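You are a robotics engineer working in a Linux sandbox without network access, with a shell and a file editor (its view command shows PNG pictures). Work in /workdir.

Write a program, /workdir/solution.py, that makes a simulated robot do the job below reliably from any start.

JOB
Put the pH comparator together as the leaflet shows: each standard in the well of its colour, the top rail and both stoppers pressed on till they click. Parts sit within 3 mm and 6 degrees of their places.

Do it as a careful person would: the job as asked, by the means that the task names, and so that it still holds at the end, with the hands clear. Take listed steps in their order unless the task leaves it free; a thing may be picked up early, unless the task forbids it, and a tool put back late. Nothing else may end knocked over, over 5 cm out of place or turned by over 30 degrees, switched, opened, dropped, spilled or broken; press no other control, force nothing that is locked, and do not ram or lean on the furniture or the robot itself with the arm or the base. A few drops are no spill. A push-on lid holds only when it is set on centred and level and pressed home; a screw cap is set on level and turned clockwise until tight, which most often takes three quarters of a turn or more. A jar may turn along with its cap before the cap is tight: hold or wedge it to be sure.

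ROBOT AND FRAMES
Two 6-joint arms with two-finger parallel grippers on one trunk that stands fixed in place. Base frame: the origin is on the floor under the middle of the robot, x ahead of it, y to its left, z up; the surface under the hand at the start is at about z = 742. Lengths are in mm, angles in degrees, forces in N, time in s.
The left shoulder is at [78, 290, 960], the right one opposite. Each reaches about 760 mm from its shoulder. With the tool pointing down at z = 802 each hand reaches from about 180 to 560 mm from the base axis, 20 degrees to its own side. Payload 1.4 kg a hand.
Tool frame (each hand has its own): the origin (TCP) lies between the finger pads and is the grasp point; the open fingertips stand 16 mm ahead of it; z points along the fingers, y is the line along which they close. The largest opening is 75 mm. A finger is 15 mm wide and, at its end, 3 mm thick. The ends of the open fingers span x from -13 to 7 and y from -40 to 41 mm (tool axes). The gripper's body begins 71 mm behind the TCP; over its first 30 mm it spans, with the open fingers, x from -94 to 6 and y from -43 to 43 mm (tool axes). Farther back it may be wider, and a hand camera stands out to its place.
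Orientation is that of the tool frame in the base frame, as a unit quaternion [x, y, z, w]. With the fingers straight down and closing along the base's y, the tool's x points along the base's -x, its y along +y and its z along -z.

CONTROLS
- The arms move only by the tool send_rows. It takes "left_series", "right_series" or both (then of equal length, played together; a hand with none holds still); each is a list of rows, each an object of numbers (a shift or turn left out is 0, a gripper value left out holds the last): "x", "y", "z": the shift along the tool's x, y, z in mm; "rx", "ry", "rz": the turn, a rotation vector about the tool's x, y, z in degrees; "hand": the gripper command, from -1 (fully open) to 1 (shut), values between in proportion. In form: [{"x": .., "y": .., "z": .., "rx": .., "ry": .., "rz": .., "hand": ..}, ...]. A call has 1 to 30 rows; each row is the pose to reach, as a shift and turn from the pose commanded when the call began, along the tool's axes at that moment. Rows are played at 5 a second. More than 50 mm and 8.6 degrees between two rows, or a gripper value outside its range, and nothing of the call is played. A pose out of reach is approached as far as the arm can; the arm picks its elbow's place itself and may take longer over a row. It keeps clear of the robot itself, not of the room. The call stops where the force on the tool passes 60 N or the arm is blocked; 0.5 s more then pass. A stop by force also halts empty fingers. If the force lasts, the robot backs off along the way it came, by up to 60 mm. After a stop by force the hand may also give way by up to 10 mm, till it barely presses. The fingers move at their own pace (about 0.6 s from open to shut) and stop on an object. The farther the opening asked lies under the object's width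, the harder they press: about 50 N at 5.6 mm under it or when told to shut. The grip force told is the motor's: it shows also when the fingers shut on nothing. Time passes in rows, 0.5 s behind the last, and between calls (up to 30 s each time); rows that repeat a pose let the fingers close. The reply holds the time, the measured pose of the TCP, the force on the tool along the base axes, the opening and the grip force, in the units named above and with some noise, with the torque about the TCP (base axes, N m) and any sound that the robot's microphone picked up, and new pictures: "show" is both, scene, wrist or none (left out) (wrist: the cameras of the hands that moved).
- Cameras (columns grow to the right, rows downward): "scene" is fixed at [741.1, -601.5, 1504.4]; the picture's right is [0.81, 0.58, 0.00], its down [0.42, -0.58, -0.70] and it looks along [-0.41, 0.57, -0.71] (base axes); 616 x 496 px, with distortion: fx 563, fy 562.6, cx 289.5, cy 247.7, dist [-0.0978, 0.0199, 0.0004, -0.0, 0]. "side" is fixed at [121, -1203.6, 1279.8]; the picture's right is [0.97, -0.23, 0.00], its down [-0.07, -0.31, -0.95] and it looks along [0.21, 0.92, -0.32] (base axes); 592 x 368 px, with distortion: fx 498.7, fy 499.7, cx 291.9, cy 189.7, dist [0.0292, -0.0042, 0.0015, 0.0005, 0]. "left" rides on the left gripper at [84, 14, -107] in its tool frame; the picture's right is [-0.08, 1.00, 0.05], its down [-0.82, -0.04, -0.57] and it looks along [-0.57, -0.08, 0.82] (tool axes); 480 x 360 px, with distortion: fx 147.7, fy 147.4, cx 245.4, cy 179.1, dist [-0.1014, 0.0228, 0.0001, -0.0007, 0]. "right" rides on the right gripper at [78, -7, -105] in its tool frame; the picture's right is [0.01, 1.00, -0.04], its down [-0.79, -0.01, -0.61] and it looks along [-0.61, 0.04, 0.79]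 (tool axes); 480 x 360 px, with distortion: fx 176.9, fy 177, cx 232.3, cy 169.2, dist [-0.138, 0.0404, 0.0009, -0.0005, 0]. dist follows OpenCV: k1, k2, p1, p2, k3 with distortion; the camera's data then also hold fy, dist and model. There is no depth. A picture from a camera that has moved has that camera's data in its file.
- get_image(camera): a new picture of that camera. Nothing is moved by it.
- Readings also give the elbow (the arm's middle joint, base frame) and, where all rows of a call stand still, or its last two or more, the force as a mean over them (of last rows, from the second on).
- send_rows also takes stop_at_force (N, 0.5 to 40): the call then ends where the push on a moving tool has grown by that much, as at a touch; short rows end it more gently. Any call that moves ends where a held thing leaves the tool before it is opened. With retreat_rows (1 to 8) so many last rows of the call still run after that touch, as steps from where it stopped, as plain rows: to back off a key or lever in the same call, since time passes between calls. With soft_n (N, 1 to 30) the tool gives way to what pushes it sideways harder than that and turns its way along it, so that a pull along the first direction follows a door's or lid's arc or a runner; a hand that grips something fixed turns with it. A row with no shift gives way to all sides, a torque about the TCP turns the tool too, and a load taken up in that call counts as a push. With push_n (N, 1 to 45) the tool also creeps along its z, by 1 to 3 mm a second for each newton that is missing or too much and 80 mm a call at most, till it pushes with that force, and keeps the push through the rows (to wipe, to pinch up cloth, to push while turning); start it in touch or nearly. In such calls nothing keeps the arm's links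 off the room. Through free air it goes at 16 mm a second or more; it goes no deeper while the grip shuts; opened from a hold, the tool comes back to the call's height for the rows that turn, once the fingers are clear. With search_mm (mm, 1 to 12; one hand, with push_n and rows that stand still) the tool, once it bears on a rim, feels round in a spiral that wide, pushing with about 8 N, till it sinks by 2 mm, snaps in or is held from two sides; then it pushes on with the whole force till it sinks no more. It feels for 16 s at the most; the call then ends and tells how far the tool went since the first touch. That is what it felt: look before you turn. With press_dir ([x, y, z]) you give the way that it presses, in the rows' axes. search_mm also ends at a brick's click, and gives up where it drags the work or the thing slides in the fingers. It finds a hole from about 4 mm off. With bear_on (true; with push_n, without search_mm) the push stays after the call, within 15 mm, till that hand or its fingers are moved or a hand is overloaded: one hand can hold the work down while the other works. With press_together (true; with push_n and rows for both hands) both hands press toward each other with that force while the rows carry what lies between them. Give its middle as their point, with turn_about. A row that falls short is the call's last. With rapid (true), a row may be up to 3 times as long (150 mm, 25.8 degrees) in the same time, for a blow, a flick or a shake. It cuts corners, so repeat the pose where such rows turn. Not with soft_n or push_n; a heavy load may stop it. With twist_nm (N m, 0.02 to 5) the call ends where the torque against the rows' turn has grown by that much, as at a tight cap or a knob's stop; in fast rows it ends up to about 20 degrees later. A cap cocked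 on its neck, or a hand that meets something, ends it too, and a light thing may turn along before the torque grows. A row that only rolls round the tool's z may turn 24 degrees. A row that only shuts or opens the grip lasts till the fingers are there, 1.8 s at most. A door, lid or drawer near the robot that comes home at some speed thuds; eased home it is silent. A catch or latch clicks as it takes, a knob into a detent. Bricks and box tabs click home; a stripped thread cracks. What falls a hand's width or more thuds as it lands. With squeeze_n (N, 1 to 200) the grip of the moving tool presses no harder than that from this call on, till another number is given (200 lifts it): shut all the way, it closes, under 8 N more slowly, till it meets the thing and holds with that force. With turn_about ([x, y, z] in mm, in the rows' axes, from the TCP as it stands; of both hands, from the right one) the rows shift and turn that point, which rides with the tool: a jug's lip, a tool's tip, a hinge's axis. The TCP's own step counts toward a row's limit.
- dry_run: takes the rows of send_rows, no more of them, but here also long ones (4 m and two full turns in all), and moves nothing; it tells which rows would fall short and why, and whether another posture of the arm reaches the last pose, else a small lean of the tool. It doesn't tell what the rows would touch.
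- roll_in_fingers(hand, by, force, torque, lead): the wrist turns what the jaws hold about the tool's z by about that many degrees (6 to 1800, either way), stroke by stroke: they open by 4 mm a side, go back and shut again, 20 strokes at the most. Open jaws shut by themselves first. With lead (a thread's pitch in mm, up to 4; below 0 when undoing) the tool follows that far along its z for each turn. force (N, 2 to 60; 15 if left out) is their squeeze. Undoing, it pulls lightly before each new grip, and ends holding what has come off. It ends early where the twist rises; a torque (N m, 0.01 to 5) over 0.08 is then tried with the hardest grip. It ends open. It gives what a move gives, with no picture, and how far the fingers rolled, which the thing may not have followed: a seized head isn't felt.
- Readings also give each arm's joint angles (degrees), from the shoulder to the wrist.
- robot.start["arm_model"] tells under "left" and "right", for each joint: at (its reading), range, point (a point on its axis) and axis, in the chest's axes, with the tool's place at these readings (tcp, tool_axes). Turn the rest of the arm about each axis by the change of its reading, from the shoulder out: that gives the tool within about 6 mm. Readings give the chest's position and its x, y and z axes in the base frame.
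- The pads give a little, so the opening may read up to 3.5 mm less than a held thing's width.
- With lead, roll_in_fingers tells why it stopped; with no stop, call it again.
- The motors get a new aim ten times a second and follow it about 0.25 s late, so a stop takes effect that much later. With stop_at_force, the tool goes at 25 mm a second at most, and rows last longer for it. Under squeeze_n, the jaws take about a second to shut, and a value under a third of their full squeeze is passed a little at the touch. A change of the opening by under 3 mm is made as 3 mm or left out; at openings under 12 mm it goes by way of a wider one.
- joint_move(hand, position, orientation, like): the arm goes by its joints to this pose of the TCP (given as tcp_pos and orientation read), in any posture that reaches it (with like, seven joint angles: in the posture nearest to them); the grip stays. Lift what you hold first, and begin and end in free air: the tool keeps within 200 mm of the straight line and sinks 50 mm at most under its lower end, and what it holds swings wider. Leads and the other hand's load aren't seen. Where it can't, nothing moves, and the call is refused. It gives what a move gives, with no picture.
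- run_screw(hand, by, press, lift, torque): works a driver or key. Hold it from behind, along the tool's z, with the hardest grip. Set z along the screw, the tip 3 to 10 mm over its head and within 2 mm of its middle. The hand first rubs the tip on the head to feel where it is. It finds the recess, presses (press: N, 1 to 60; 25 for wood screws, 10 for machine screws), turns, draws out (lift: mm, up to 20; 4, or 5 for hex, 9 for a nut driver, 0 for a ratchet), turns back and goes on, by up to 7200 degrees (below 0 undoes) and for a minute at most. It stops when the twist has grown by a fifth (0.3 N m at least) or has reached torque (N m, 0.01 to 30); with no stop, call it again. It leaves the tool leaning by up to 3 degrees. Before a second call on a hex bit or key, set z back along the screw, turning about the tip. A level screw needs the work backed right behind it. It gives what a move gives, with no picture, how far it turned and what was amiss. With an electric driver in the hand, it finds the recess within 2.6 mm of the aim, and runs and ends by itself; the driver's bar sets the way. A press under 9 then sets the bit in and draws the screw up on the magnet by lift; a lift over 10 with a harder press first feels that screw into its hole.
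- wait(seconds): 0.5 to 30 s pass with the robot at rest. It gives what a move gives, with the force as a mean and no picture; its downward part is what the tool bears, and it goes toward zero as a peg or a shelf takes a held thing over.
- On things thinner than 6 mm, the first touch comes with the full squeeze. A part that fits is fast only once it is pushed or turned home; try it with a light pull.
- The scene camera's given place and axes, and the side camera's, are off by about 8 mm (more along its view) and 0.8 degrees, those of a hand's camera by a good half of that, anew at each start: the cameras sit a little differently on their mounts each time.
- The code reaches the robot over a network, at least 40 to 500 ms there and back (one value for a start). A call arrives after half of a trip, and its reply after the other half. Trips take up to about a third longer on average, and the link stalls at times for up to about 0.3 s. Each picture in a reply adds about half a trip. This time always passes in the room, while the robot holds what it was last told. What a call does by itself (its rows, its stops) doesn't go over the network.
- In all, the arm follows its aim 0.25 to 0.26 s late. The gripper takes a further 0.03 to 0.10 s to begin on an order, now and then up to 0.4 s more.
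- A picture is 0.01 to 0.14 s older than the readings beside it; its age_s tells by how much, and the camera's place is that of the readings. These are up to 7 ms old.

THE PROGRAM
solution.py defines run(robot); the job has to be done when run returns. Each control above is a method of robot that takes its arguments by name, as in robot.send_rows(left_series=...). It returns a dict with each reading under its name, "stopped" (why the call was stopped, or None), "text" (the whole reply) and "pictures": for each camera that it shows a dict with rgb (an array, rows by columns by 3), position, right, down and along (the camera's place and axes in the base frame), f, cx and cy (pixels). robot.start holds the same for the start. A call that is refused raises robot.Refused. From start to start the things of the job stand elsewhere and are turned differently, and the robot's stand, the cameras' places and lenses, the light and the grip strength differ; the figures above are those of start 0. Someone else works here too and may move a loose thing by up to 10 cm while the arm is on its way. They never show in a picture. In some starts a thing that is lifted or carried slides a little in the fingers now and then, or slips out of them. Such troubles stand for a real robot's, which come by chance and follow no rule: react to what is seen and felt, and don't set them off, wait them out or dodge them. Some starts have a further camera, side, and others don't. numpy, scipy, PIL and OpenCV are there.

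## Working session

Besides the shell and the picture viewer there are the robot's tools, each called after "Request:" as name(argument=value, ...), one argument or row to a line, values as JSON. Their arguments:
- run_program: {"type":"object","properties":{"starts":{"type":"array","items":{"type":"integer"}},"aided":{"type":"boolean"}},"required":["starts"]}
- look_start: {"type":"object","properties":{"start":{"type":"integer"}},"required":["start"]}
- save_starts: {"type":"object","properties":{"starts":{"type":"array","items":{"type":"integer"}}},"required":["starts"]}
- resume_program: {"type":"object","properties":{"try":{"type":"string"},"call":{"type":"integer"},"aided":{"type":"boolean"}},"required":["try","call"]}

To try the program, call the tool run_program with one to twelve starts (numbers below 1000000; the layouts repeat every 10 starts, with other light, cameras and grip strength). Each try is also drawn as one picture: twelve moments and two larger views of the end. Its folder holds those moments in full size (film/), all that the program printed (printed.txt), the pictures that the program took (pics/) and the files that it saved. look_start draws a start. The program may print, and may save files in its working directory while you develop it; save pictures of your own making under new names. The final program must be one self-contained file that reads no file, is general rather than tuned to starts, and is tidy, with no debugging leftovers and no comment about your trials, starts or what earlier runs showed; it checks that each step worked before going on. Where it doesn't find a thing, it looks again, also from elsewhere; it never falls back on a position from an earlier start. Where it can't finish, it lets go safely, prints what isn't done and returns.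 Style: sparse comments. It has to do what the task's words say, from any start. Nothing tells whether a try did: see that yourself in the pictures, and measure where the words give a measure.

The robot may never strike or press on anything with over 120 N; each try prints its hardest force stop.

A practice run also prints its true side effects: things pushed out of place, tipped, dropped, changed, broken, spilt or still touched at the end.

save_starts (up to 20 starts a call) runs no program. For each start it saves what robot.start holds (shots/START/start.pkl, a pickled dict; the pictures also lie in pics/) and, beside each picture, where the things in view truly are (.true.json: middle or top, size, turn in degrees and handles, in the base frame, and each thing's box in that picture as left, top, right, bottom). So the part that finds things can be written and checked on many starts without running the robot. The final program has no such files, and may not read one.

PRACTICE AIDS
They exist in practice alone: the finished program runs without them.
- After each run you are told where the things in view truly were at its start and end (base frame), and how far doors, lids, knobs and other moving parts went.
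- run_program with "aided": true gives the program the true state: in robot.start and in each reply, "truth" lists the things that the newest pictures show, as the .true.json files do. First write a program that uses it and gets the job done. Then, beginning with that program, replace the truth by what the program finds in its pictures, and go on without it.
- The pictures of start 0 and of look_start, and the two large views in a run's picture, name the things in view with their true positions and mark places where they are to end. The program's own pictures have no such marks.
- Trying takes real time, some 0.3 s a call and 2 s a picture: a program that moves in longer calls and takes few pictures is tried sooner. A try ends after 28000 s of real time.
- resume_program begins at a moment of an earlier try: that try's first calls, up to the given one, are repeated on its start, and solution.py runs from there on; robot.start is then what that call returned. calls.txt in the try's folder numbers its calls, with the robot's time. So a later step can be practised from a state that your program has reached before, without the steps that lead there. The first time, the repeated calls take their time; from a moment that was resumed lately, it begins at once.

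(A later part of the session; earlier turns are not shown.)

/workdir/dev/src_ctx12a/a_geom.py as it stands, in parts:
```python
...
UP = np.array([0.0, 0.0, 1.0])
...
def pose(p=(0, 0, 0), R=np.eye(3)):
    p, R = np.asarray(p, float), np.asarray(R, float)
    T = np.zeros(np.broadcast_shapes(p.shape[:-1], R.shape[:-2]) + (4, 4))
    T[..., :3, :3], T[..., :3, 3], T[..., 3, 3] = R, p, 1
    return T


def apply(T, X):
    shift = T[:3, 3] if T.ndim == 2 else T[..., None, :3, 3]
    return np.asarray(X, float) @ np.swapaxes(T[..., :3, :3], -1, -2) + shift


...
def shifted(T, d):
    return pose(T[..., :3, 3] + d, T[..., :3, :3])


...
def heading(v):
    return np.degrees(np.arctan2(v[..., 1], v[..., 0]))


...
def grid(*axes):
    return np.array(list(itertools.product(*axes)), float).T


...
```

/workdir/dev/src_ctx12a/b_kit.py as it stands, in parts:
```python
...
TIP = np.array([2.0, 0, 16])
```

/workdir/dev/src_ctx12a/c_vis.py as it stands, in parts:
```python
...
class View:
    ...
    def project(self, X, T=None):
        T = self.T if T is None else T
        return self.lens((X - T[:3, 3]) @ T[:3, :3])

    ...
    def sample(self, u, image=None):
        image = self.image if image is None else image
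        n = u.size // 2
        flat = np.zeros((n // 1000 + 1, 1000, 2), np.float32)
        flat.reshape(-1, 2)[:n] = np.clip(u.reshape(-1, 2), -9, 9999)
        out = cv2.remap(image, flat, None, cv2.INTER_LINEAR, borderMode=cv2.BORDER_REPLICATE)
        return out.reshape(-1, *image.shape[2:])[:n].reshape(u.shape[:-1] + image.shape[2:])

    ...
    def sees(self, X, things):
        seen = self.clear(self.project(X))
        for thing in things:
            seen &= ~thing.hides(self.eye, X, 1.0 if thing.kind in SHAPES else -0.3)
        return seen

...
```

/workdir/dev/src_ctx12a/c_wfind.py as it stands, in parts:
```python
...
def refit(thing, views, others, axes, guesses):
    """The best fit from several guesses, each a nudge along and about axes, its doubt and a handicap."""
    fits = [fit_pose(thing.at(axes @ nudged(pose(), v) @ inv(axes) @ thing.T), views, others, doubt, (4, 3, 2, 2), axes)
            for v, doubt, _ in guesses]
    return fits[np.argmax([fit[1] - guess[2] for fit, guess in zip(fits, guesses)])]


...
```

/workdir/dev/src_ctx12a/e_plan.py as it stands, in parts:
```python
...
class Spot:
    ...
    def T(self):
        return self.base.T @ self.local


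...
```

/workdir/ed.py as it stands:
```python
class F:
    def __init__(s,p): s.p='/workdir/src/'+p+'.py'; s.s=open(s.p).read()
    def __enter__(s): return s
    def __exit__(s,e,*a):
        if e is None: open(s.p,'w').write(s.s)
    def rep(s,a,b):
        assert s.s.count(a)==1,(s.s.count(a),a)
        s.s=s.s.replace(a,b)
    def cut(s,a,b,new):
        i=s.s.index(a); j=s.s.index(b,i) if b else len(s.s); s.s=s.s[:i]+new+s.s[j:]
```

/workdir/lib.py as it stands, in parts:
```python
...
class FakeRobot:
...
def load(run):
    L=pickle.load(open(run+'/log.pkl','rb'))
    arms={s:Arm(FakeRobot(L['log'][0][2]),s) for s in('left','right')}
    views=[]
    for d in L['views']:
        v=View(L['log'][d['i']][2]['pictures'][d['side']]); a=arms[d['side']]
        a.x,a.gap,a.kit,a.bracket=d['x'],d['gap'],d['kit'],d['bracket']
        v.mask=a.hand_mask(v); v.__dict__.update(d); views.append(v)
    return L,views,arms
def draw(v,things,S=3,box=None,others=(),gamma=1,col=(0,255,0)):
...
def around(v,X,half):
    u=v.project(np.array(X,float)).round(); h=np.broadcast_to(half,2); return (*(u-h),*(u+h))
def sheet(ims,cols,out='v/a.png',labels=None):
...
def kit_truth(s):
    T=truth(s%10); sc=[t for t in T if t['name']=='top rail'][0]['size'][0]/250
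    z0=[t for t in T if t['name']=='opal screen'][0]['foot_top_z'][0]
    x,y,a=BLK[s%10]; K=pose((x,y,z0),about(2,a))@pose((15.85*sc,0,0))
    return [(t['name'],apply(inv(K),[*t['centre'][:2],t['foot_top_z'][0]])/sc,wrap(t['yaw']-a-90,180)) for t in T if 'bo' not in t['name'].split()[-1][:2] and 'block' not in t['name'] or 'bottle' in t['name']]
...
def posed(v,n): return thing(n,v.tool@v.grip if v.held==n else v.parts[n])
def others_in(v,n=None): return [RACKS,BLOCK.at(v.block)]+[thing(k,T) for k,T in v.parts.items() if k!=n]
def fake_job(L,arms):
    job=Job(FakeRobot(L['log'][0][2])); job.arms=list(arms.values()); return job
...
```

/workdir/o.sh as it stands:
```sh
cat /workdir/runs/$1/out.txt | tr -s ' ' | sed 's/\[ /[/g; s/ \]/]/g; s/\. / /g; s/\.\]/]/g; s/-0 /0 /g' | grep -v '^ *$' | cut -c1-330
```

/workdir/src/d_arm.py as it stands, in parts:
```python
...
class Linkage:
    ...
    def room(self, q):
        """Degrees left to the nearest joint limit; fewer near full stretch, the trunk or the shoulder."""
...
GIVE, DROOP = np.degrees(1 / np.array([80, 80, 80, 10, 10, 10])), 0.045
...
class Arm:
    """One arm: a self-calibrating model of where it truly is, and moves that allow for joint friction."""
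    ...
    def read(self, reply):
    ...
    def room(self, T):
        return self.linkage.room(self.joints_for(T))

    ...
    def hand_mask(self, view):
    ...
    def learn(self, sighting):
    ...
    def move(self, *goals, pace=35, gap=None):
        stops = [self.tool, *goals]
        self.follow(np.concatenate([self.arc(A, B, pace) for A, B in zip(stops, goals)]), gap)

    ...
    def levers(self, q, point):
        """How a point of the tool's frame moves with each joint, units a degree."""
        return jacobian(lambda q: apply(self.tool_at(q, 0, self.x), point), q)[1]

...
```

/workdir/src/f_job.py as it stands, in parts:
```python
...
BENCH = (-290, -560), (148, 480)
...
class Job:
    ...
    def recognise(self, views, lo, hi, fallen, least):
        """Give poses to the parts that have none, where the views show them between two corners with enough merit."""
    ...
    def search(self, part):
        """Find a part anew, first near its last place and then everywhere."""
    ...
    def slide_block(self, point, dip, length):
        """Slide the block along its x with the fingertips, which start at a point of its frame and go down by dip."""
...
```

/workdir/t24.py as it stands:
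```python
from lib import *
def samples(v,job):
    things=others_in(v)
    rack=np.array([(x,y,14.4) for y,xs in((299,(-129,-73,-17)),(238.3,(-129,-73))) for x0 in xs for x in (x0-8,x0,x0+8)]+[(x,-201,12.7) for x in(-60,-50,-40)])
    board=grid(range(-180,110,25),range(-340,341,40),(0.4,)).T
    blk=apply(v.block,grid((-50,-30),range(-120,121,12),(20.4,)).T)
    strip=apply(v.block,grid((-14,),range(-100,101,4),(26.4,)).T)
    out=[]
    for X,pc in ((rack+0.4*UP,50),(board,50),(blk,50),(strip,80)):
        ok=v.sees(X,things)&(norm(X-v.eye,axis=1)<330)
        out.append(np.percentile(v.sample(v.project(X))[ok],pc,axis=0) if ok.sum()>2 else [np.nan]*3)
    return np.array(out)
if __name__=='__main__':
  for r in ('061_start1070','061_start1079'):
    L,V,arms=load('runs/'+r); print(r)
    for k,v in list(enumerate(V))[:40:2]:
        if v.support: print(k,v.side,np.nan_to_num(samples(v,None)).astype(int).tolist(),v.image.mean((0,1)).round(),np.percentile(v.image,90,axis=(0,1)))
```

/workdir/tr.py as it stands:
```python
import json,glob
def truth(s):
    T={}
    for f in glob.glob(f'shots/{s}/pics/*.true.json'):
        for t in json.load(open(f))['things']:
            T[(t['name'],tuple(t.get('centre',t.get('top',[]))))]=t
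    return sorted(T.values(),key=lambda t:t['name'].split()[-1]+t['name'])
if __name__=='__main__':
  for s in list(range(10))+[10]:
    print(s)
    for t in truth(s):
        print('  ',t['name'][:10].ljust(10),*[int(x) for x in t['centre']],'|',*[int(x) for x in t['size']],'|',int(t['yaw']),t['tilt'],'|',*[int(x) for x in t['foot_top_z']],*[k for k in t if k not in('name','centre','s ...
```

```bash
cd /workdir; export OMP_NUM_THREADS=1 OPENBLAS_NUM_THREADS=1; cat ph.py | head -30; cat ph.sh; cat mk.py; cat > t25.py <<'E'
from t24 import *
runs={}
for f in sorted(glob.glob('runs/0[3-6]*/log.pkl')): runs[int(f.split('start')[1].split('/')[0])]=f[:-8]
out={}
for s,r in sorted(runs.items()):
    try: L,V,arms=load(r)
    except Exception as e: continue
    for side in arms:
        S=[samples(v,None) for v in V[:36] if v.support and v.side==side]
        if len(S)>5: out[s,side]=np.nanmedian(S,0)
pickle.dump(out,open('v/whites.pkl','wb'))
A=np.array(list(out.values())); K=list(out); W=A[:,3]
print(len(A)); print(np.nanmedian(A,0))
print(np.percentile(np.c_[W[:,1],W[:,0]/W[:,1],W[:,2]/W[:,1],A[:,2,1],A[:,2,1]/W[:,1],A[:,1,1]/W[:,1]],(0,2,10,25,50,75,90,98,100),axis=0))
print([(K[i],W[i].round().tolist()) for i in np.argsort(W[:,1])[:8]])
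E
timeout 560 python3 t25.py 2>&1 | grep -v -i warn
```

```text
from lib import *
for s,n in svs()[int(sys.argv[1])::2]:
  S,job=sv(n); tr=kit_truth(s)
  for kind in sys.argv[3:]:
    things=[RACKS,BLOCK]+[thing(nm,pose(p,about(2,y))) for nm,p,y in tr if not nm.endswith(kind)]
    part=thing(kind,None); k=0
    for sc,T,near in candidates(part,S,things,np.arange(-290,148),np.arange(-560,480),int(sys.argv[2])):
        if not is_free(part.at(T),things): continue
        true=any(norm(p-T[:3,3])<7 for nm,p,y in tr if nm.endswith(kind)) and tilt(T)<10
        if true or k<1: print(kind,'TRUE ' if true else '  fal',f'{sc:.2f}',s,*T[:3,3].round().astype(int),round(tilt(T)),flush=True)
        k+=not true
        things.append(part.at(T))
export OMP_NUM_THREADS=1 OPENBLAS_NUM_THREADS=1
python3 ph.py 0 "$@" > v/o0.txt & python3 ph.py 1 "$@" > v/o1.txt; wait
shift
for k in "$@"; do echo $k $(cat v/o[01].txt | grep -c "$k TRUE"); cat v/o[01].txt | grep "$k TRUE" | sort -k3,3n | head -5 | cut -d' ' -f3- | tr '\n' '|'; echo; cat v/o[01].txt | grep "$k  *fal" | sort -k3,3nr | head -6| cut -d' ' -f3- | tr '\n' '|'; echo; done
from lib import *
import os
os.makedirs('v/sv',exist_ok=True)
for run in sorted(glob.glob('runs/*_start*')):
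    n=run[5:]
    if int(n[:3])<14 or os.path.exists(f'v/sv/{n}.pkl') or not os.path.exists(run+'/log.pkl'): continue
    try: L,V,arms=load(run)
    except Exception as e: print(n,'fail',e); continue
    S=list(itertools.takewhile(lambda v:not getattr(v,'parts',1),V))
    if len(S)<30: continue
    out=[]
    for v in S:
        d=dict(v.__dict__); d['image']=v.image.astype(np.uint8); out.append(d)
    pickle.dump((out,{k:v for k,v in L['log'][0][2].items()}),open(f'v/sv/{n}.pkl','wb'))
178
[[180.64 179.54 180.86]
 [173.23 146.94 116.76]
 [ 63.93  62.2   64.89]
 [229.39 228.97 227.54]]
[[118.21   0.88   0.89  27.58   0.18   0.53]
 [189.99   0.93   0.92  40.48   0.2    0.55]
 [206.97   0.96   0.94  48.5    0.23   0.58]
 [215.8    0.99   0.97  54.89   0.25   0.61]
 [228.97   1.     1.    62.2    0.27   0.65]
 [241.06   1.04   1.02  73.2    0.31   0.7 ]
 [250.07   1.06   1.04  85.02   0.36   0.73]
 [254.79   1.08   1.08  91.36   0.4    0.76]
 [255.     1.16   1.08 103.19   0.46   0.78]]
[((1079, 'right'), [123.0, 118.0, 116.0]), ((34, 'right'), [150.0, 160.0, 154.0]), ((1086, 'left'), [186.0, 181.0, 195.0]), ((1086, 'right'), [184.0, 184.0, 187.0]), ((1079, 'left'), [196.0, 195.0, 201.0]), ((176, 'left'), [190.0, 197.0, 197.0]), ((152, 'right'), [206.0, 199.0, 198.0]), ((137, 'right'), [200.0, 201.0, 192.0])]
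```

```bash
cd /workdir; export OMP_NUM_THREADS=1 OPENBLAS_NUM_THREADS=1; python3 - <<'E'
from ed import F
with F('b_kit') as f:
    f.rep('''TABLE_Z = -7.7
''','''# Points on the white strip in front of the wells.
STRIP = grid((-14,), range(-100, 101, 4), (26.4,)).T
TABLE_Z = -7.7
''')
with F('c_vis') as f:
    f.rep('''        self.image = picture["rgb"].astype(np.float32)
''','''        self.raw = self.image = picture["rgb"].astype(np.float32)
''')
    f.rep('''    def lens(self, X):''','''    def balance(self, whites):
        """Undo the camera's exposure and colour cast, given how it has shown white things."""
        gain = np.float32(229 / np.median(whites or [229], axis=0))
        self.image = np.minimum(self.raw * gain, 255 * gain.min())

    def lens(self, X):''')
with F('d_arm') as f:
    f.rep('''        self.kit = pose()
''','''        self.kit, self.whites = pose(), []
''')
    f.rep('''        view.mask = self.hand_mask(view)
''','''        view.balance(self.whites)
        view.mask = self.hand_mask(view)
''')
    f.rep('''            self.learn((self.q, self.lag, guess, soften @ seen[0], soften @ seen[1]))
''','''            self.learn((self.q, self.lag, guess, soften @ seen[0], soften @ seen[1]))
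            X = apply(block.T, STRIP)
            strip = view.sample(view.project(X), view.raw)[view.sees(X, [block, *parts])]
            if len(strip) > 15 and len(self.whites) < 15:
                self.whites.append(np.percentile(strip, 80, axis=0))
                view.balance(self.whites)
''')
E
cat >> lib.py <<'E'
def rebalance(V):
    W={'left':[],'right':[]}
    for v in V:
        if not hasattr(v,'raw'): v.raw=v.image
        w=W[v.side]
        if v.support:
            X=apply(v.block,STRIP); st=v.sample(v.project(X),v.raw)[v.sees(X,others_in(v)[1:])]
            if len(st)>15 and len(w)<15: w.append(np.percentile(st,80,axis=0))
        v.balance(w)
    return W
E
cat > t26.py <<'E'
from lib import *
for r in sys.argv[1:]:
    L,V,arms=load('runs/'+r); S=list(itertools.takewhile(lambda v:not v.parts,V)); tr=kit_truth(int(r.split('start')[1]))
    for bal in (0,1):
        if bal: W=rebalance(S); print('   whites',[np.median(w,0).round().tolist() for w in W.values()],[np.round(w[0]).tolist() for w in W.values()])
        job=fake_job(L,arms); job.recognise([v for k,v in enumerate(S) if v.support or k>=len(S)-21],*BENCH,False,0.15)
        print(r,bal,' '.join('----' if p.T is None else f'{p.merit:.2f}'+('' if any(norm(q-p.T[:3,3])<9 for nm,q,y in tr if nm.endswith(p.name if p.kind=='standard' else p.kind)) else '?') for p in job.parts),flush=True)
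E
python3 t26.py 061_start1070 061_start1095 061_start1086 061_start1099 > v/o0.txt & python3 t26.py 061_start1079 061_start1005 061_start1019 061_start1053; wait; cat v/o0.txt
```

```text
061_start1079 0 0.54 0.60 0.60 0.59 0.52 0.47 0.42 0.39 0.38 ---- ---- 0.54 0.39 0.53
   whites [[193.0, 192.0, 199.0], [123.0, 117.0, 114.0]] [[180.0, 180.0, 188.0], [113.0, 108.0, 105.0]]
061_start1079 1 0.61 0.62 0.61 0.61 0.54 0.52 0.48 0.44 0.40 0.63 0.51 0.56 0.46 0.49
061_start1005 0 0.57 0.59 0.53 0.48 0.45 0.43 0.41 0.35 0.47 0.41 0.40 0.59 0.56 0.40
   whites [[254.0, 254.0, 253.0], [222.0, 216.0, 228.0]] [[255.0, 255.0, 255.0], [222.0, 216.0, 228.0]]
061_start1005 1 0.58 0.59 0.53 0.49 0.45 0.42 0.42 0.36 0.47 0.42 0.40 0.59 0.56 0.40
061_start1019 0 0.53 0.60 0.57 0.53 0.48 0.44 0.43 0.40 0.38 0.48 0.30 0.46 0.45 0.46
Still running in the background as job /tmp/bash_jobs.1000/3eca695de2c2 (pid 23679).
```

```bash
cd /workdir; cat v/o0.txt; top -bn1 | head -12; sh o.sh 061_start1053 | head -14; echo; sh o.sh 061_start1019 | grep -A22 "red standard" | head -40
```

```text
061_start1070 0 0.59 ---- 0.53 0.53 0.52 0.51 0.50 0.00 0.46 0.42 0.40 0.65 0.63 0.53
   whites [[253.0, 244.0, 224.0], [221.0, 206.0, 207.0]] [[242.0, 231.0, 211.0], [216.0, 202.0, 203.0]]
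061_start1070 1 0.60 0.55 0.54 0.54 0.53 0.53 0.52 0.51 0.47 0.43 0.42 0.65 0.64 0.53
061_start1095 0 0.66 0.58 0.55 0.53 0.46 0.46 0.42 0.35 0.48 0.49 0.49 0.73 0.68 0.38
   whites [[255.0, 255.0, 247.0], [246.0, 237.0, 228.0]] [[255.0, 255.0, 253.0], [231.0, 222.0, 210.0]]
061_start1095 1 0.64 0.58 0.56 0.54 0.47 0.45 0.44 0.37 0.48 0.48 0.48 0.72 0.67 0.37
061_start1086 0 0.66 0.58 0.54 0.53 0.52 0.52 0.50 0.49 0.38 0.34 0.31 0.63 0.62 0.52
   whites [[187.0, 182.0, 196.0], [184.0, 184.0, 187.0]] [[199.0, 193.0, 208.0], [180.0, 181.0, 184.0]]
061_start1086 1 0.67 0.56 0.52 0.49 0.49 0.49 0.48 0.48 0.41 0.38 0.33 0.64 0.62 0.52
061_start1099 0 0.44 0.64 0.56 0.52 0.51 0.48 0.45 0.41 0.51 0.59 0.51 0.57 0.47 0.50
   whites [[250.0, 228.0, 218.0], [255.0, 249.0, 253.0]] [[252.0, 232.0, 221.0], [254.0, 237.0, 250.0]]
061_start1099 1 0.42 0.63 0.56 0.52 0.51 0.46 0.44 0.42 0.50 0.58 0.51 0.56 0.45 0.51
top - 21:58:29 up 1 day,  9:46,  0 users,  load average: 0.96, 1.68, 1.42
Tasks: 79 total, 1 running, 78 sleep, 0 d-sleep, 0 stopped, 0 zombie
%Cpu(s):  0.0 us,  0.0 sy,  0.0 ni, 97.6 id,  0.0 wa,  0.0 hi,  0.0 si,  2.4 st 
MiB Mem :   3984.7 total,   3429.9 free,    395.1 used,    429.8 buff/cache     
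MiB Swap:      0.0 total,      0.0 free,      0.0 used.   3589.7 avail Mem 

  PID USER      PR  NI    VIRT    RES    SHR S  %CPU  %MEM     TIME+ COMMAND
    1 root      10 -10   67604  14996   9900 S   0.0   0.4   7:50.32 process_a+
    2 root      20   0       0      0      0 S   0.0   0.0   0:00.02 kthreadd
    3 root      20   0       0      0      0 S   0.0   0.0   0:00.00 pool_work+
    4 root       0 -20       0      0      0 I   0.0   0.0   0:00.00 kworker/R+
    5 root       0 -20       0      0      0 I   0.0   0.0   0:00.00 kworker/R+
costs [48 50 50 47 45 45 43 39 52 50 47 99 99 99 99 45 38 35 99 99 99 99 48 45 41 36 36 99 99]
1.7 1.2 SLID left 35 -44 [-32.4 -1 4.1] [6.3 -2 0.2] seen [0.2 -0.1 -0]
costs [48 50 50 47 45 45 43 39 52 50 47 99 99 99 99 45 38 35 99 99 99 99 48 45 41 36 36 99 99]
2.1 0.7 SLID left 35 -48 [-36.3 -1.2 5] [5.1 -1.8 -0.2] seen [-0.3 0 0.1]
costs [48 50 50 47 45 44 42 39 52 50 47 99 99 99 99 45 38 35 99 99 99 99 47 45 43 36 36 99 99]
1.8 1.5 0.9 SLID left 35 -52 [-36.8 -1.3 6.5] [5.5 -2.3 -0.4] seen [-0.6 0 0.2]
opal screen right 27 22 1.9 check [-0.5 0 -0.3] 0.6 0.65 2.2 0.8 gap 2.8 off [0.3 -0.1 -0.3]
 lean 27 1.7 
 in hand [0.4 0.7 -0.1 -1 -0.1 0] 0.51 0.62 1.5 1.5 1.6 0.8 at [0.6 0.3 19.5 1 0.3 19.4] rub [-1.2 0.7 17.1 0 0.7 18.4] 
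 released, block [-0.4 0.1 0.1]
 lifts [17.9 17.7] 0.25 0.68
opal screen: it isn't in its place
found [-47 5 24] 90 -180
opal screen: no hand can take it from there

red standard right 50 10 2.5 2.0 check [6.8 9.3 0.3] 0.47 0.65 4.4 2.1 4.8 3.9 1.1 gap 13.6 off [3.4 -0.3 -0.6]
 lean 0 1.4 
 in hand [0.4 -0.3 0.2 -0.4 0.1 0.3] 0.31 0.59 1.3 2.2 2.7 1.1 1.1 at [-1.3 1 22] then [2 3.5 16.9] 18 [0.4 -0.1 3.2] 
 in hand [0.4 -0.3 0.2 0.3 0 -0.2] 0.47 0.57 1.2 1.7 1.2 1.5 1.2 0.8 at [-1.9 -0.3 21.8] then [3.6 3.5 17.1] 18 [-0.2 0.4 3.5] 
 in hand [0.4 -0.3 0.2 0.2 0 -0.1] 0.47 0.6 2.1 1.0 1.4 0.6 at [-1 -1 22.5] then [2.1 1.5 17.2] 18 [-0.4 0 3.8] 
 in hand [0.5 -0.3 0.1 0.3 0 -0.2] 0.33 0.6 1.4 0.6 at [-1.9 0.7 21.1] then [2.2 4.3 17] 18 [-0.6 0.4 3.7] 
 in hand [0.5 -0.4 0.1 0.2 0.1 -0.1] 0.42 0.58 0.7 at [-0.4 0.7 21.4] then [3.5 4.4 17.2] 18 [0.3 0.9 3.3] 
 in hand [0.5 -0.3 0.2 0.2 0.1 -0.1] 0.41 0.6 0.9 0.5 at [-3.6 -0.1 22.5] then [1.4 1.7 16.5] 18 [-1.5 0.2 3.8] 
 in hand [0.5 -0.3 0.2 -0.3 0.1 0.2] 0.29 0.6 1.0 0.5 at [-2.2 -1.5 20.9] then [2.9 2.2 17] 18 [-0.6 0.1 2.8] 
 in hand [0.4 -0.1 0.2 0.3 0 -0.2] 0.23 0.6 1.4 1.1 1.5 1.0 at [-2.5 1.4 20.1] then [0.9 3.8 16.8] 18 [-0.4 0.6 3.2] 
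 in hand [0.5 -0.3 0.1 0.2 0.1 -0.1] 0.39 0.6 0.7 at [1.7 0.2 21.9] then [6.8 4.6 17.2] 18 [-0.6 0.3 3.2] 
 in hand [0.5 -0.3 0.1 0.2 0.1 -0.1] 0.4 0.6 1.1 1.9 1.5 2.2 0.7 at [-1 -0.1 22.5] then [2.2 -1.1 17.1] 18 [1.2 0.1 3.2] 
 in hand [0.4 -0.2 0.2 0.1 0 -0.1] 0.31 0.6 0.7 at [-4.3 0.3 21.5] then [-2.1 2.2 17.1] 18 [-0.9 0.3 3.2] !! it won't go in
 lean 0 1.7 
 in hand [0.5 -0.2 0.2 0.3 0.1 -0.2] 0.65 0.53 1.2 1.2 1.4 1.6 0.3 at [-1.1 -1 17.9] then [2.6 1.5 13.3] 14 [-1.3 -0.5 3.5] 
 in hand [0.4 -0.1 0.2 0.3 0 -0.2] 0.65 0.51 1.2 0.8 at [-1.4 -2.3 16.7] then [1.4 0.2 13.4] 14 [0.2 0.7 3.1] 
 in hand [0.4 -0.1 0.1 0.3 0 -0.2] 0.61 0.53 0.9 1.0 0.8 at [-0.7 -2.3 17.9] then [1.9 -0.2 13.3] 14 [-0.9 -1.6 4.5] 
 in hand [0.5 -0.1 0.2 0.2 0.1 -0.1] 0.66 0.54 0.8 2.4 1.6 2.3 1.4 0.4 at [-1.4 -0.1 17.1] then [2.1 4.1 13.1] 14 [-0.7 0.3 3] 
 in hand [0.5 -0.1 0.2 0.2 0.1 -0.1] 0.64 0.54 1.1 1.9 0.6 at [0 -0.3 18.5] then [4.6 2.6 13.4] 14 [0 -0.4 3.2] 
 in hand [0.5 -0.1 0.2 0.2 0.1 -0.2] 0.65 0.55 1.2 1.4 0.4 at [-2.3 -3.1 17.1] then [1.8 0.6 12.9] 14 [-0.6 -0.2 4.6] 
 in hand [0.5 -0.1 0.2 0.2 0 -0.1] 0.64 0.56 0.7 at [0.9 -2.6 17.7] then [5.6 0.8 13.2] 14 [0.4 -0.5 3.2] 
 in hand [0.5 -0.1 0.2 0.3 0 -0.2] 0.65 0.55 0.6 at [-2.2 0.2 17.4] then [2.5 3.9 13.3] 14 [0.2 -0.5 3.3] 
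 in hand [0.5 -0.1 0.2 0.3 0 -0.2] 0.63 0.54 1.3 0.9 at [0 0.4 17] then [3.4 4.1 13.6] 14 [-3.3 -1.9 3] 
--
red standard right 33 9 0.9 check [0.3 -0.1 -0.4] 0.7 0.58 1.3 0.4 gap 14.0 off [0 0.4 0.5]
 lean 0 0.8 
 in hand [-0.3 -0.8 0.1 -0.1 -0.2 0] 0.51 0.6 0.7 at [-2 -0.8 21] then [-0.6 -0.7 13.6] 18 [0.4 0.7 2.2] then [0.1 -0.4 -0.7] 18 [-1.1 0.2 2.6] 
 released, block [-29.2 -0.3 -7.8]
 lifts [-0.4 -0.4] 0.56 0.63
top rail right 8 8 1.4 check [0.1 0 -0.4] 0.72 0.58 2.0 0.6 gap 18.9 off [0.4 -0.1 1.1]
 lean 0 5.8 3.6 4.2 4.2 1.8 
 in hand [0 -0.5 0.1 -0.2 -0.3 0.1] 0.6 0.69 1.8 2.3 0.8 at [0.6 0.2 12.5 0.2 0.2 12.2] then [5.2 1.5 8.9 4.5 1.5 6.7] 9 [-4.8 0.2 2.1] 
 in hand [0.3 -0.3 0.8 -0.6 -0.7 0.1] 0.5 0.6 2.1 1.8 2.7 1.7 2.8 3.5 3.3 2.3 3.1 at [1.2 -0.6 17.4 1.3 -0.6 16] then [4.2 -1.2 9.2 4.2 -1.2 5.9] 9 [-0.2 1.2 2.9] 
 in hand [0.1 -0.6 0.6 -0.5 -0.2 -0.2] 0.6 0.72 3.0 3.2 4.5 3.6 1.1 at [1.1 0.2 13.8 1.3 0.2 12.7] then [6.9 0.4 5.8 6.4 0.4 5.3] 9 [2.9 1.6 7.3] then [9.6 0.3 7.7 8.1 0.3 6.3] 9 [-7 -0.1 5.6] 
 in hand [0.2 -0.1 0.5 -0.5 -0.6 -0] 0.56 0.66 3.1 3.5 1.4 2.8 1.2 0.7 at [-1.3 0.3 11.2 -1.2 0.3 11.9] then [-0.4 -0.4 2.3 -0.3 -0.4 4.1] 9 [7.9 0.7 0.5] then [0 -0.6 -0.5 -0.8 -0.6 2.1] 9 [3.3 -1 7] 
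 released, block [-29.2 -0.8 -7.7]
 lifts [0 1.3] 0.56 0.67
1.3 1.0 4 35 [2 1.2 6.3] [-28.2 0.8 77.2] False
 8 50 [-0.1 1.2 10.3] [-28.1 0.9 76] False
 12 65 [-1.9 0.6 14.1] [-28.3 0.7 75] False
```

```bash
cd /workdir; cat /tmp/bash_jobs.1000/3eca695de2c2/std* | tail -22 | head -10; for d in runs/049* runs/050* runs/052* runs/054* runs/061*; do sh o.sh ${d#runs/} | grep -o 'SLID.*' | sed "s/^/${d#runs/} /" ; done | grep -E ' -[0-9]+ \[' | sed 's/_start/ /; s/SLID //' | sort -k4,4n | tail -50
```

```text
061_start1079 1 0.61 0.62 0.61 0.61 0.54 0.52 0.48 0.44 0.40 0.63 0.51 0.56 0.46 0.49
061_start1005 0 0.57 0.59 0.53 0.48 0.45 0.43 0.41 0.35 0.47 0.41 0.40 0.59 0.56 0.40
   whites [[254.0, 254.0, 253.0], [222.0, 216.0, 228.0]] [[255.0, 255.0, 255.0], [222.0, 216.0, 228.0]]
061_start1005 1 0.58 0.59 0.53 0.49 0.45 0.42 0.42 0.36 0.47 0.42 0.40 0.59 0.56 0.40
061_start1019 0 0.53 0.60 0.57 0.53 0.48 0.44 0.43 0.40 0.38 0.48 0.30 0.46 0.45 0.46
   whites [[199.0, 216.0, 203.0], [217.0, 216.0, 231.0]] [[177.0, 187.0, 176.0], [209.0, 211.0, 223.0]]
061_start1019 1 0.53 0.59 0.57 0.54 0.48 0.43 0.43 0.39 0.39 0.49 0.30 0.48 0.45 0.46
061_start1053 0 0.60 0.61 0.59 0.57 0.54 0.53 0.51 0.48 0.37 0.37 0.37 0.63 0.50 0.35
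   whites [[224.0, 235.0, 220.0], [222.0, 241.0, 233.0]] [[242.0, 254.0, 235.0], [227.0, 250.0, 239.0]]
061_start1053 1 0.59 0.61 0.59 0.57 0.54 0.53 0.51 0.47 0.37 0.37 0.36 0.63 0.50 0.37
049 132 right 14 -26 [-4 0.1 5.8] [8.6 0 1.4] guess [-12.9 -0.6 -4.4] seen [-12.7 -0.4 -4.5]
061 1079 right 14 -54 [-37.9 0.8 2] [7 -0.3 -0.4] seen [-41 0.6 -6.4]
052 152 right 16 -40 [-12.6 1.6 15.1] [7 1.2 1.5] seen [-9 -0.7 -3]
054 202 right 16 -38 [-21.1 0.4 7] [5.5 0.9 1.2] seen [-16.3 0 -5.3]
049 132 right 17 -38 [-19.4 -0.9 2.8] [8.6 1 -0.7] guess [-15.2 -1.1 -0] seen [-12.7 -0.3 -4.5]
049 135 right 17 -50 [-32.6 -0.5 2.7] [6.4 1.7 0] guess [-28.2 -0.2 0] seen [-30 0.3 -6.9]
049 139 right 17 -62 [-40.7 1.1 5.3] [5.6 0.6 0.2] guess [-36.6 1.7 0.1] seen [-36.9 1.8 5.1]
050 132 right 17 -38 [-20.3 -0.4 3.5] [7.3 0.3 -0.6] seen [-15 -0.7 -5.2]
050 142 right 17 -38 [-23.6 -0.7 2.5] [7.4 0.5 -0.6] seen [-17.8 -1.4 -6.2]
050 145 right 17 -50 [-32.1 0 4.3] [5.7 1.4 0.5] seen [-29.4 1.4 5.9]
050 149 right 17 -62 [-45.3 0.4 2.2] [6.4 -0.1 0.2] seen [-42.5 0.9 1]
050 152 right 17 -36 [-22.7 -0.2 3.7] [5.8 0.7 0] seen [-9.1 -0.9 -3]
050 152 right 17 -38 [-12.9 -0.3 6] [8.2 1.1 -0.4] seen [-7.5 -0.8 -2.7]
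050 152 right 17 -40 [-10.9 0.8 6.3] [7.9 0.1 -0.7] seen [-15.1 -0.8 -3.3]
050 155 right 17 -50 [-31 0 2.6] [6.2 2.4 0.4] seen [-28.9 0.1 -5.6]
050 159 right 17 -62 [-50.7 -1.4 0.4] [5.4 0.5 -0.8] seen [-0.6 0.6 0.1]
050 159 right 17 -66 [-44 -0.2 4] [6.7 0 0.4] seen [-40.9 -1 -10.3]
052 132 right 17 -36 [-16.6 1.2 5] [7.9 -0.2 0.1] seen [-25.9 0.1 -8.1]
052 132 right 17 -38 [-17.9 -0.7 4.2] [7 -0.2 -0.8] seen [-11.5 -0.5 -4.1]
052 152 right 17 -38 [-14.4 -0.3 4.9] [9.5 1.1 -0.1] seen [-8.9 -0.6 -2.9]
052 152 right 17 -42 [-29.7 0.2 1.6] [6.2 0.7 0] seen [-8.9 -0.3 -3.1]
052 175 right 17 -50 [-22.8 -0.6 6.1] [6.3 2.2 -0.2] seen [-19.5 -0.6 -5]
052 179 right 17 -62 [-35.6 0.2 6.7] [8 0.1 0.5] seen [-30.9 -0.1 -7.7]
061 1005 right 17 -50 [-25 0.4 5.7] [6.6 1.3 0.5] seen [-20 1.4 4.1]
061 1012 right 17 -36 [-13.9 1.1 6.8] [7.1 0.4 -0.2] seen [-21.9 -0.3 -6.6]
061 1012 right 17 -38 [-16.3 -0.6 4.2] [7.8 -0.2 -0.5] seen [-10.8 -0.8 -3.9]
061 1019 right 17 -62 [-34.4 0.9 6.1] [6.8 -0.9 -0.2] seen [-28.9 -0.6 -7.7]
061 1035 right 17 -50 [-32.8 -2.3 2] [5.1 2 0.1] seen [0 -0.1 -0.1]
061 1035 right 17 -54 [-40 -3.4 1.7] [4.1 2.1 0.4] seen [-0.1 0 -0]
061 1035 right 17 -58 [-41.3 -3.4 1.8] [5.8 1.9 0.1] seen [-0.4 0 -0]
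061 1079 right 17 -62 [-54.2 -1.5 -1] [5.7 0.5 1] seen [-8 -0.7 -1.3]
061 1095 right 17 -50 [-32.9 0 3] [6.1 2 0.1] seen [-30.8 0.5 -6]
061 1099 right 17 -62 [-46.3 -0.2 2.5] [4.5 0.1 -0.1] seen [-42.9 0.3 -7.9]
049 131 left 23 -38 [-24.2 0.8 2.2] [6.7 -1.9 0.1] guess [-19.9 0.5 -0.1] seen [-19.2 1.4 6.8]
050 141 left 23 -38 [-23.7 0 3.4] [6.4 -1 -1.5] seen [-18.1 0.8 6.3]
050 151 left 23 -38 [-22.4 0 3.6] [6 -1.4 0.3] seen [-17.7 0.2 6.1]
052 151 left 23 -38 [-22.9 -0.4 4.5] [6.7 -1 -0.2] seen [-18.2 0.1 6.5]
052 171 left 23 -38 [-21.3 -0.5 5.2] [6.2 -1.6 1] seen [-17.3 -0.5 5.9]
054 201 left 23 -38 [-27.2 0.7 1.9] [6.2 -1 -0.2] seen [-21.1 1.4 7.2]
054 211 left 23 -38 [-24.7 -0.2 3] [6.4 -1.7 -0.8] seen [-19.9 0 6.9]
052 173 left 32 -48 [-28.8 -1.7 5.5] [7 -1.1 -0.9] seen [-23.9 1.8 8.5]
049 113 left 35 -44 [-33.1 -2 4.6] [5.2 -2.1 0.4] guess [-28.8 -2.6 -0] seen [-27.4 0.3 9.5]
049 133 left 35 -44 [-34.4 -2.7 4.4] [5.5 -2.1 0.5] guess [-30.2 -3 -0.1] seen [-28.1 0.5 8.9]
050 113 left 35 -44 [-30.7 -2.7 6.7] [5.9 -2.1 0.9] seen [-26.6 0.1 8.7]
050 153 left 35 -44 [-28.6 -2 6.7] [6.7 -2.2 -0.8] seen [-22.7 1.3 7.6]
050 163 left 35 -44 [-27.5 -1.8 7.1] [6.3 -1.4 -0.2] seen [-21.6 0.5 7.8]
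052 173 left 35 -44 [-33.4 -1 2.9] [6 -1.4 0] seen [-1.2 0.4 0.5]
061 1053 left 35 -44 [-32.4 -1 4.1] [6.3 -2 0.2] seen [0.2 -0.1 -0]
061 1053 left 35 -48 [-36.3 -1.2 5] [5.1 -1.8 -0.2] seen [-0.3 0 0.1]
061 1053 left 35 -52 [-36.8 -1.3 6.5] [5.5 -2.3 -0.4] seen [-0.6 0 0.2]
```

```bash
cd /workdir; export OMP_NUM_THREADS=1 OPENBLAS_NUM_THREADS=1; python3 - <<'E'
from ed import F
with F('c_vis') as f:
    f.rep('''        self.raw = self.image = picture["rgb"].astype(np.float32)
''','''        self.raw, self.image = picture["rgb"], picture["rgb"].astype(np.float32)
''')
E
cat > t27.py <<'E'
from lib import *
for r in sys.argv[1:]:
    L=pickle.load(open(f'runs/{r}/log.pkl','rb')); arms={s:Arm(FakeRobot(L['log'][0][2]),s) for s in('left','right')}
    print(r,L['log'][0][2]['pictures']['left']['rgb'].dtype)
    for d in [d for d in L['views'][:50] if d['gap']<3 and not d['held']][:3]:
        a=arms[d['side']]; a.x,a.kit=d['x'],d['kit']
        ms=[m for m in L['moves'] if m['i']>d['i']][:8]
        m=[m for m in ms if len(m['cmd'])>20][0]; m0=ms[[x['i'] for x in ms].index(m['i'])-1]
        J=np.degrees(a.levers(m0['q'],TIP)); C=J@np.diag(np.radians(GIVE))@J.T/1000
        B=inv(d['block'])
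        print('  ',d['side'],'yaw',round(heading(m0['tool'][:3,1])-90),apply(B@m0['tool'],TIP).round(1),apply(B@m['tool'],TIP).round(1),'per N x',C[:,0],'z',C[:,2],'room',a.linkage.room(m0['q']).round())
E
python3 t27.py 061_start1035 061_start1005 061_start1012 052_start173 050_start159 054_start201 061_start1053
```

```text
061_start1035 uint8
   right yaw 20 [-0.3  0.3 31.2] [-32.   -2.1  19.4] per N x [7.41 0.25 2.48] z [2.48 0.85 4.12] room 11.0
   right yaw 20 [-0.  -0.1 31.6] [-39.1  -3.6  19.4] per N x [7.42 0.26 2.52] z [2.52 0.86 4.13] room 12.0
   right yaw 20 [ 0.6  0.9 31.3] [-39.7  -2.6  19.3] per N x [7.41 0.25 2.52] z [2.52 0.87 4.14] room 11.0
061_start1005 uint8
   right yaw 20 [-0.   1.4 31.7] [-23.4   2.1  23.8] per N x [7.44 0.26 2.6 ] z [2.6  0.89 4.16] room 12.0
   right yaw 20 [ -0.3 -29.1  31.9] [-11.2 -30.   21.8] per N x [7.52 0.34 1.87] z [1.87 0.54 3.58] room 12.0
061_start1012 uint8
   right yaw 10 [  0.5 -28.6  32.3] [-14.4 -29.3  22.8] per N x [7.83 0.18 2.92] z [2.92 0.71 4.54] room 9.0
   right yaw 20 [-0.5  0.3 30.3] [-13.    0.5  23.4] per N x [7.86 0.22 2.79] z [2.79 0.85 4.44] room 9.0
052_start173 uint8
   left yaw -30 [ 0.1 30.6 32.5] [-32.6  29.5  21.8] per N x [7.3  0.64 4.49] z [ 4.49 -2.44  7.4 ] room 11.0
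   left yaw -30 [ 0.2 30.9 31.5] [-27.5  29.3  23.5] per N x [7.39 0.58 4.15] z [ 4.15 -2.27  7.02] room 6.0
050_start159 uint8
   right yaw 20 [ 0.8  0.9 32.9] [-49.1  -0.7  19.5] per N x [6.98 0.17 2.5 ] z [2.5  0.69 3.93] room 10.0
   right yaw 20 [-0.5 -0.6 30.5] [-42.9  -0.7  20.8] per N x [7.02 0.2  2.51] z [2.51 0.67 3.89] room 10.0
054_start201 uint8
   left yaw -30 [ 1.1 29.9 32.7] [-25.5  30.5  20.8] per N x [7.74 0.   3.38] z [ 3.38 -1.67  5.41] room 9.0
061_start1053 uint8
   left yaw -30 [-0.9 30.5 32.3] [-32.5  29.3  22.8] per N x [7.32 0.64 4.48] z [ 4.48 -2.46  7.36] room 11.0
   left yaw -30 [-0.5 30.4 31.3] [-36.   29.2  22.7] per N x [7.31 0.63 4.48] z [ 4.48 -2.45  7.35] room 11.0
   left yaw -30 [ 0.6 30.6 29.7] [-35.4  29.2  22.6] per N x [7.34 0.63 4.48] z [ 4.48 -2.45  7.34] room 10.0
```

```bash
cd /workdir; export OMP_NUM_THREADS=1 OPENBLAS_NUM_THREADS=1; python3 - <<'E'
from ed import F
with F('d_arm') as f:
    f.rep('''    def settle(self, T,''','''    def bend(self, point, force):
        """By how many degrees the joints give to a force on a point of the tool's frame."""
        return GIVE * np.degrees(force @ self.levers(self.q, point)) / 1000

    def settle(self, T,''')
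    f.rep('''start - GIVE * force * np.degrees(self.levers(self.q, point)[2]) / 1000''','''start - self.bend(point, force * UP)''')
with F('f_job') as f:
    f.rep('''    def slide_block(self, point, dip, length):''','''    def slide_block(self, point, dip, length, force):''')
    f.rep('''[abs(length) * way])''','''[(abs(length) + 7 * force) * way])''')
    f.rep('''            arm.move(low, shifted(low, abs(length) * way - 0.5 * dip * UP), pace=3)
''','''            taut = shifted(low, arm.levers(arm.q, TIP) @ arm.bend(TIP, force * way))
            arm.move(low, taut, shifted(taut, abs(length) * way), pace=3)
''')
    f.rep('''        for give in (20, 24, 28):''','''        for dip, force in (16, 2.8), (20, 3.4), (24, 4):''')
    f.rep('''self.slide_block(handle + 5 * UP, 14, -give - length)''','''self.slide_block(handle + 5 * UP, dip, -length, force)''')
    f.rep(''', 11), 0, length + 8)''',''', 11), 0, length, 1.1)''')
E
for r in 061_start1099 061_start1079 052_start179 050_start159 050_start149 049_start139; do sh o.sh $r | grep "red standard" | cut -c1-200; done; sh o.sh 061_start1099 | grep -A16 "red standard" | head -20 | cut -c1-200
cat > t28.py <<'E'
from lib import *
ims=[];lab=[]
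for r in ('061_start1099','061_start1019'):
    L,V,arms=load('runs/'+r)
    k=[k for k,v in enumerate(V) if v.held=='red standard'][0]
    print(V[40].parts['red standard'][:3,3],V[k-1].parts['red standard'][:3,3],[t for t in kit_truth(9) if 'red' in t[0]])
    for j in (k-1,k,k+1):
        v=V[j]; th=posed(v,'red standard'); ims.append(draw(v,[th],3,around(v,th.middle,60))); lab.append(f'{r} {j}')
    del L,V
sheet(ims,3,labels=lab)
E
python3 t28.py
```

```text
red standard right 50 10 2.3 1.7 check [0.1 -0.1 0] 0.49 0.65 2.4 2.2 2.5 1.1 gap 13.9 off [0.6 0.1 -1.9]
red standard right 27 6 0.8 check [0.1 -0.1 0] 0.58 0.72 0.7 gap 13.8 off [0.3 -0.3 0.5]
red standard right 50 11 1.2 check [-0.1 0.2 0] 0.51 0.57 1.3 1.7 2.3 1.5 gap 13.9 off [0.5 1.3 -1.9]
red standard right 50 10 0.5 check [0.1 0.2 0] 0.62 0.66 2.0 0.8 gap 14.1 off [0.4 -0.4 0.7]
red standard right 50 11 1.6 check [0 -0.1 0] 0.55 0.57 1.2 gap 14.1 off [-0.6 -0.9 -0.1]
red standard right 50 10 2.1 0.6 check [-0.2 0 0] 0.58 0.67 0.3 gap 14.0 off [0 0.3 -0.5]
red standard right 50 10 2.3 1.7 check [0.1 -0.1 0] 0.49 0.65 2.4 2.2 2.5 1.1 gap 13.9 off [0.6 0.1 -1.9]
 lean 0 1.9 
 in hand [-0.2 -0.7 0.4 -0.2 -0.4 0.1] 0.4 0.65 1.6 0.6 at [-2 0.3 21.3] then [-1.2 0.6 18.2] 18 [-1.8 -0.9 4.5] 
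 in hand [-0.3 0.1 0.1 0.1 -0.4 -0.1] 0.33 0.66 0.6 at [-2.1 0.7 20.9] then [-1.2 1 18] 18 [-1.9 -0.1 3.6] 
 in hand [-0.2 -0.8 0.3 -0.4 -0.3 0.2] 0.38 0.65 1.2 0.9 at [-1.2 -0.3 20.3] then [-0.2 0.2 18] 18 [-0.9 0.2 3.9] 
 in hand [-0.2 -0.4 0.2 -0.2 -0.3 0.1] 0.4 0.65 0.9 1.2 1.3 0.6 at [-1.1 0.4 21.6] then [-0.3 0.7 18.2] 18 [-1.3 0.9 3.7] 
 in hand [-0.3 -0.1 0.2 -0.2 -0.4 0.1] 0.36 0.66 0.2 at [-0.3 0.1 21.7] then [1.6 2 18.6] 18 [0.1 0.2 3.1] 
 in hand [-0.2 -0.7 0.3 -0.3 -0.4 0.2] 0.42 0.65 0.8 1.6 1.7 2.0 1.3 1.1 at [-3 0.9 21.3] then [-1.6 0.7 18] 18 [-1.2 0.1 4.7] 
 in hand [-0.2 -0.8 0.3 -0.5 -0.3 0.3] 0.36 0.66 1.7 1.7 0.7 at [-1.6 -1.5 22.5] then [-0.4 -1.5 18.1] 18 [-1.4 0.1 4.4] 
 in hand [-0.3 0.5 0.3 0.3 -0.5 -0.2] 0.4 0.66 0.6 at [-1.7 1.3 21.1] then [-0.6 1.6 18] 18 [-0.9 -0.1 3.8] 
 in hand [-0.3 -0.4 0.2 -0.2 -0.4 0.1] 0.47 0.65 1.6 2.1 2.1 0.3 at [0.9 0.2 21.9] then [4.5 4 18.3] 18 [-2.4 0.5 5.8] 
 in hand [-0.1 0.6 0.3 0.1 -0.3 0] 0.48 0.64 0.3 at [-1.7 0.1 21.9] then [-1.5 0.5 17.3] 18 [-1.6 0.5 3.8] 
 in hand [-0.2 -0.7 0.3 -0.4 -0.3 0.2] 0.4 0.65 1.3 1.3 1.1 1.9 0.6 at [-4.5 0.2 20.7] then [-1.9 0.6 17.4] 18 [-1 0.2 3.2] !! it won't go in
 lean 0 1.0 
 in hand [-0.2 -0.1 0.4 0.1 -0.4 -0.1] 0.51 0.71 1.6 1.2 0.8 at [-0.2 -1 16.8] then [0 -0.9 13.1] 14 [-0.8 -0.5 3.5] 
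 in hand [0.1 -0.2 0.4 0.2 -0.2 -0.1] 0.48 0.63 0.6 at [-2.3 -1.9 17.6] then [-1.6 -2.6 9.6] 14 [-0.4 0.3 1] then [-0.7 -1.3 -0.3] 14 [-0.7 -0.4 2.4] 
 released, block [-41 1.1 -9]
--
red standard right 27 6 0.8 check [0.1 -0.1 0] 0.58 0.72 0.7 gap 13.8 off [0.3 -0.3 0.5]
 lean 0 1.0 
[-51.42 324.3    0.  ] [-51.42 324.3    0.  ] [('red standard', array([-50.95, 323.4 ,   0.  ]), 73.0)]
[-51.35 324.07  -0.  ] [-51.35 324.07  -0.  ] [('red standard', array([-50.95, 323.4 ,   0.  ]), 73.0)]
```

View /workdir/v/a.png

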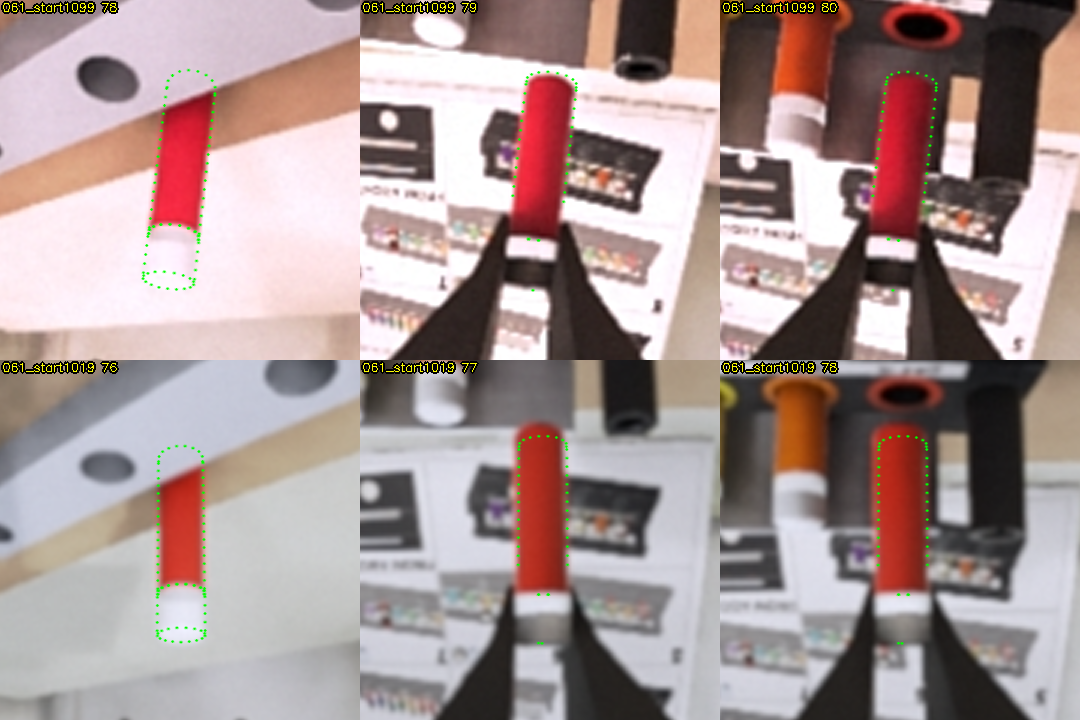

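```bash
cd /workdir; export OMP_NUM_THREADS=1 OPENBLAS_NUM_THREADS=1; python3 - <<'E'
import glob,re,numpy as np
n=0;S=[]
for f in sorted(glob.glob('runs/04[2-9]*/out.txt')+glob.glob('runs/0[56]*/out.txt')):
    for l in open(f).read().splitlines():
        m=re.search(r'check \[(.*?)\] (\S+) (\S+)(.*)',l)
        if m and 'rail' not in l[:10] and 'screen' not in l[:12]:
            n+=1; v=[float(x) for x in m.group(1).split()]
            if np.hypot(*v[:2])>2: print(f.split('/')[1].replace('_start',' '),' '.join(l.split()[:4]),v[:2],m.group(2),m.group(3),re.sub(r'(\d\.\d )+','',m.group(4))[-42:])
            elif 'gap' in l: S.append(float(m.group(2)))
print(n,np.percentile(S,(0,1,5,25,50)))
E
cat > t29.py <<'E'
from lib import *
L,V,arms=load('runs/061_start1019'); v=V[76]; part=posed(v,'red standard'); oth=others_in(v,'red standard')
axes=pose(part.middle)
for x,y in itertools.product((-6,0,6),(0,-6,6)):
    T,s=refit(part,[v],oth,axes,[((x,y,0,0,0,0),(3,3,0,0,0,3),0)]); print(x,y,(T-part.T)[:2,3],round(s,2))
E
python3 t29.py
```

```text
045 121 outer cell right 50 [-4.5, -0.0] 0.27 0.65  gap 1off [- -0.2]
045 123 indicator bottle right 33 [0.5, 2.0] 0.34 0.58  gap 2off [1.6]
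046 121 outer cell right 50 [-3.9, 0.0] 0.33 0.65  gap 1off [ - 0.4]
047 121 outer cell right 50 [-2.6, 0.4] 0.31 0.58  gap 1off [ --0.1]
050 141 middle cell right 39 [2.0, 0.5] 0.44 0.61  gap 1off [ - 0.2]
050 151 outer cell left 0 [1.2, 3.3] 0.27 0.72  outer cell: it wasn't between the fingers
050 151 outer cell left 2 [0.4, -5.6] 0.33 0.7  outer cell: it wasn't between the fingers
050 151 outer cell left 33 [-5.3, -5.8] 0.38 0.68  outer cell: it wasn't between the fingers
050 151 outer cell right 45 [4.1, 0.8] 0.21 0.65  gap 1off [---0.2]
050 159 indicator bottle right 15 [2.7, 0.8] 0.52 0.65  gap 2off [---1. ]
061 1019 red standard right 50 [6.8, 9.3] 0.47 0.65  gap 1off [ --0.6]
061 1086 middle stopper right 15 [6.1, 6.1] 0.06 0.6  middle stopper: it isn't where it was
909 [0.21   0.2781 0.37   0.48   0.55  ]
-6 0 [-2.46  0.78] 0.11
-6 -6 [-1.07 -0.88] 0.29
-6 6 [-5.16  5.07] 0.04
0 0 [0.17 0.08] 0.41
0 -6 [ 0.35 -1.3 ] 0.19
0 6 [0.44 1.13] 0.35
6 0 [ 3.32 -0.6 ] 0.07
6 -6 [ 7.36 -5.36] 0.06
6 6 [6.74 9.29] 0.46
```

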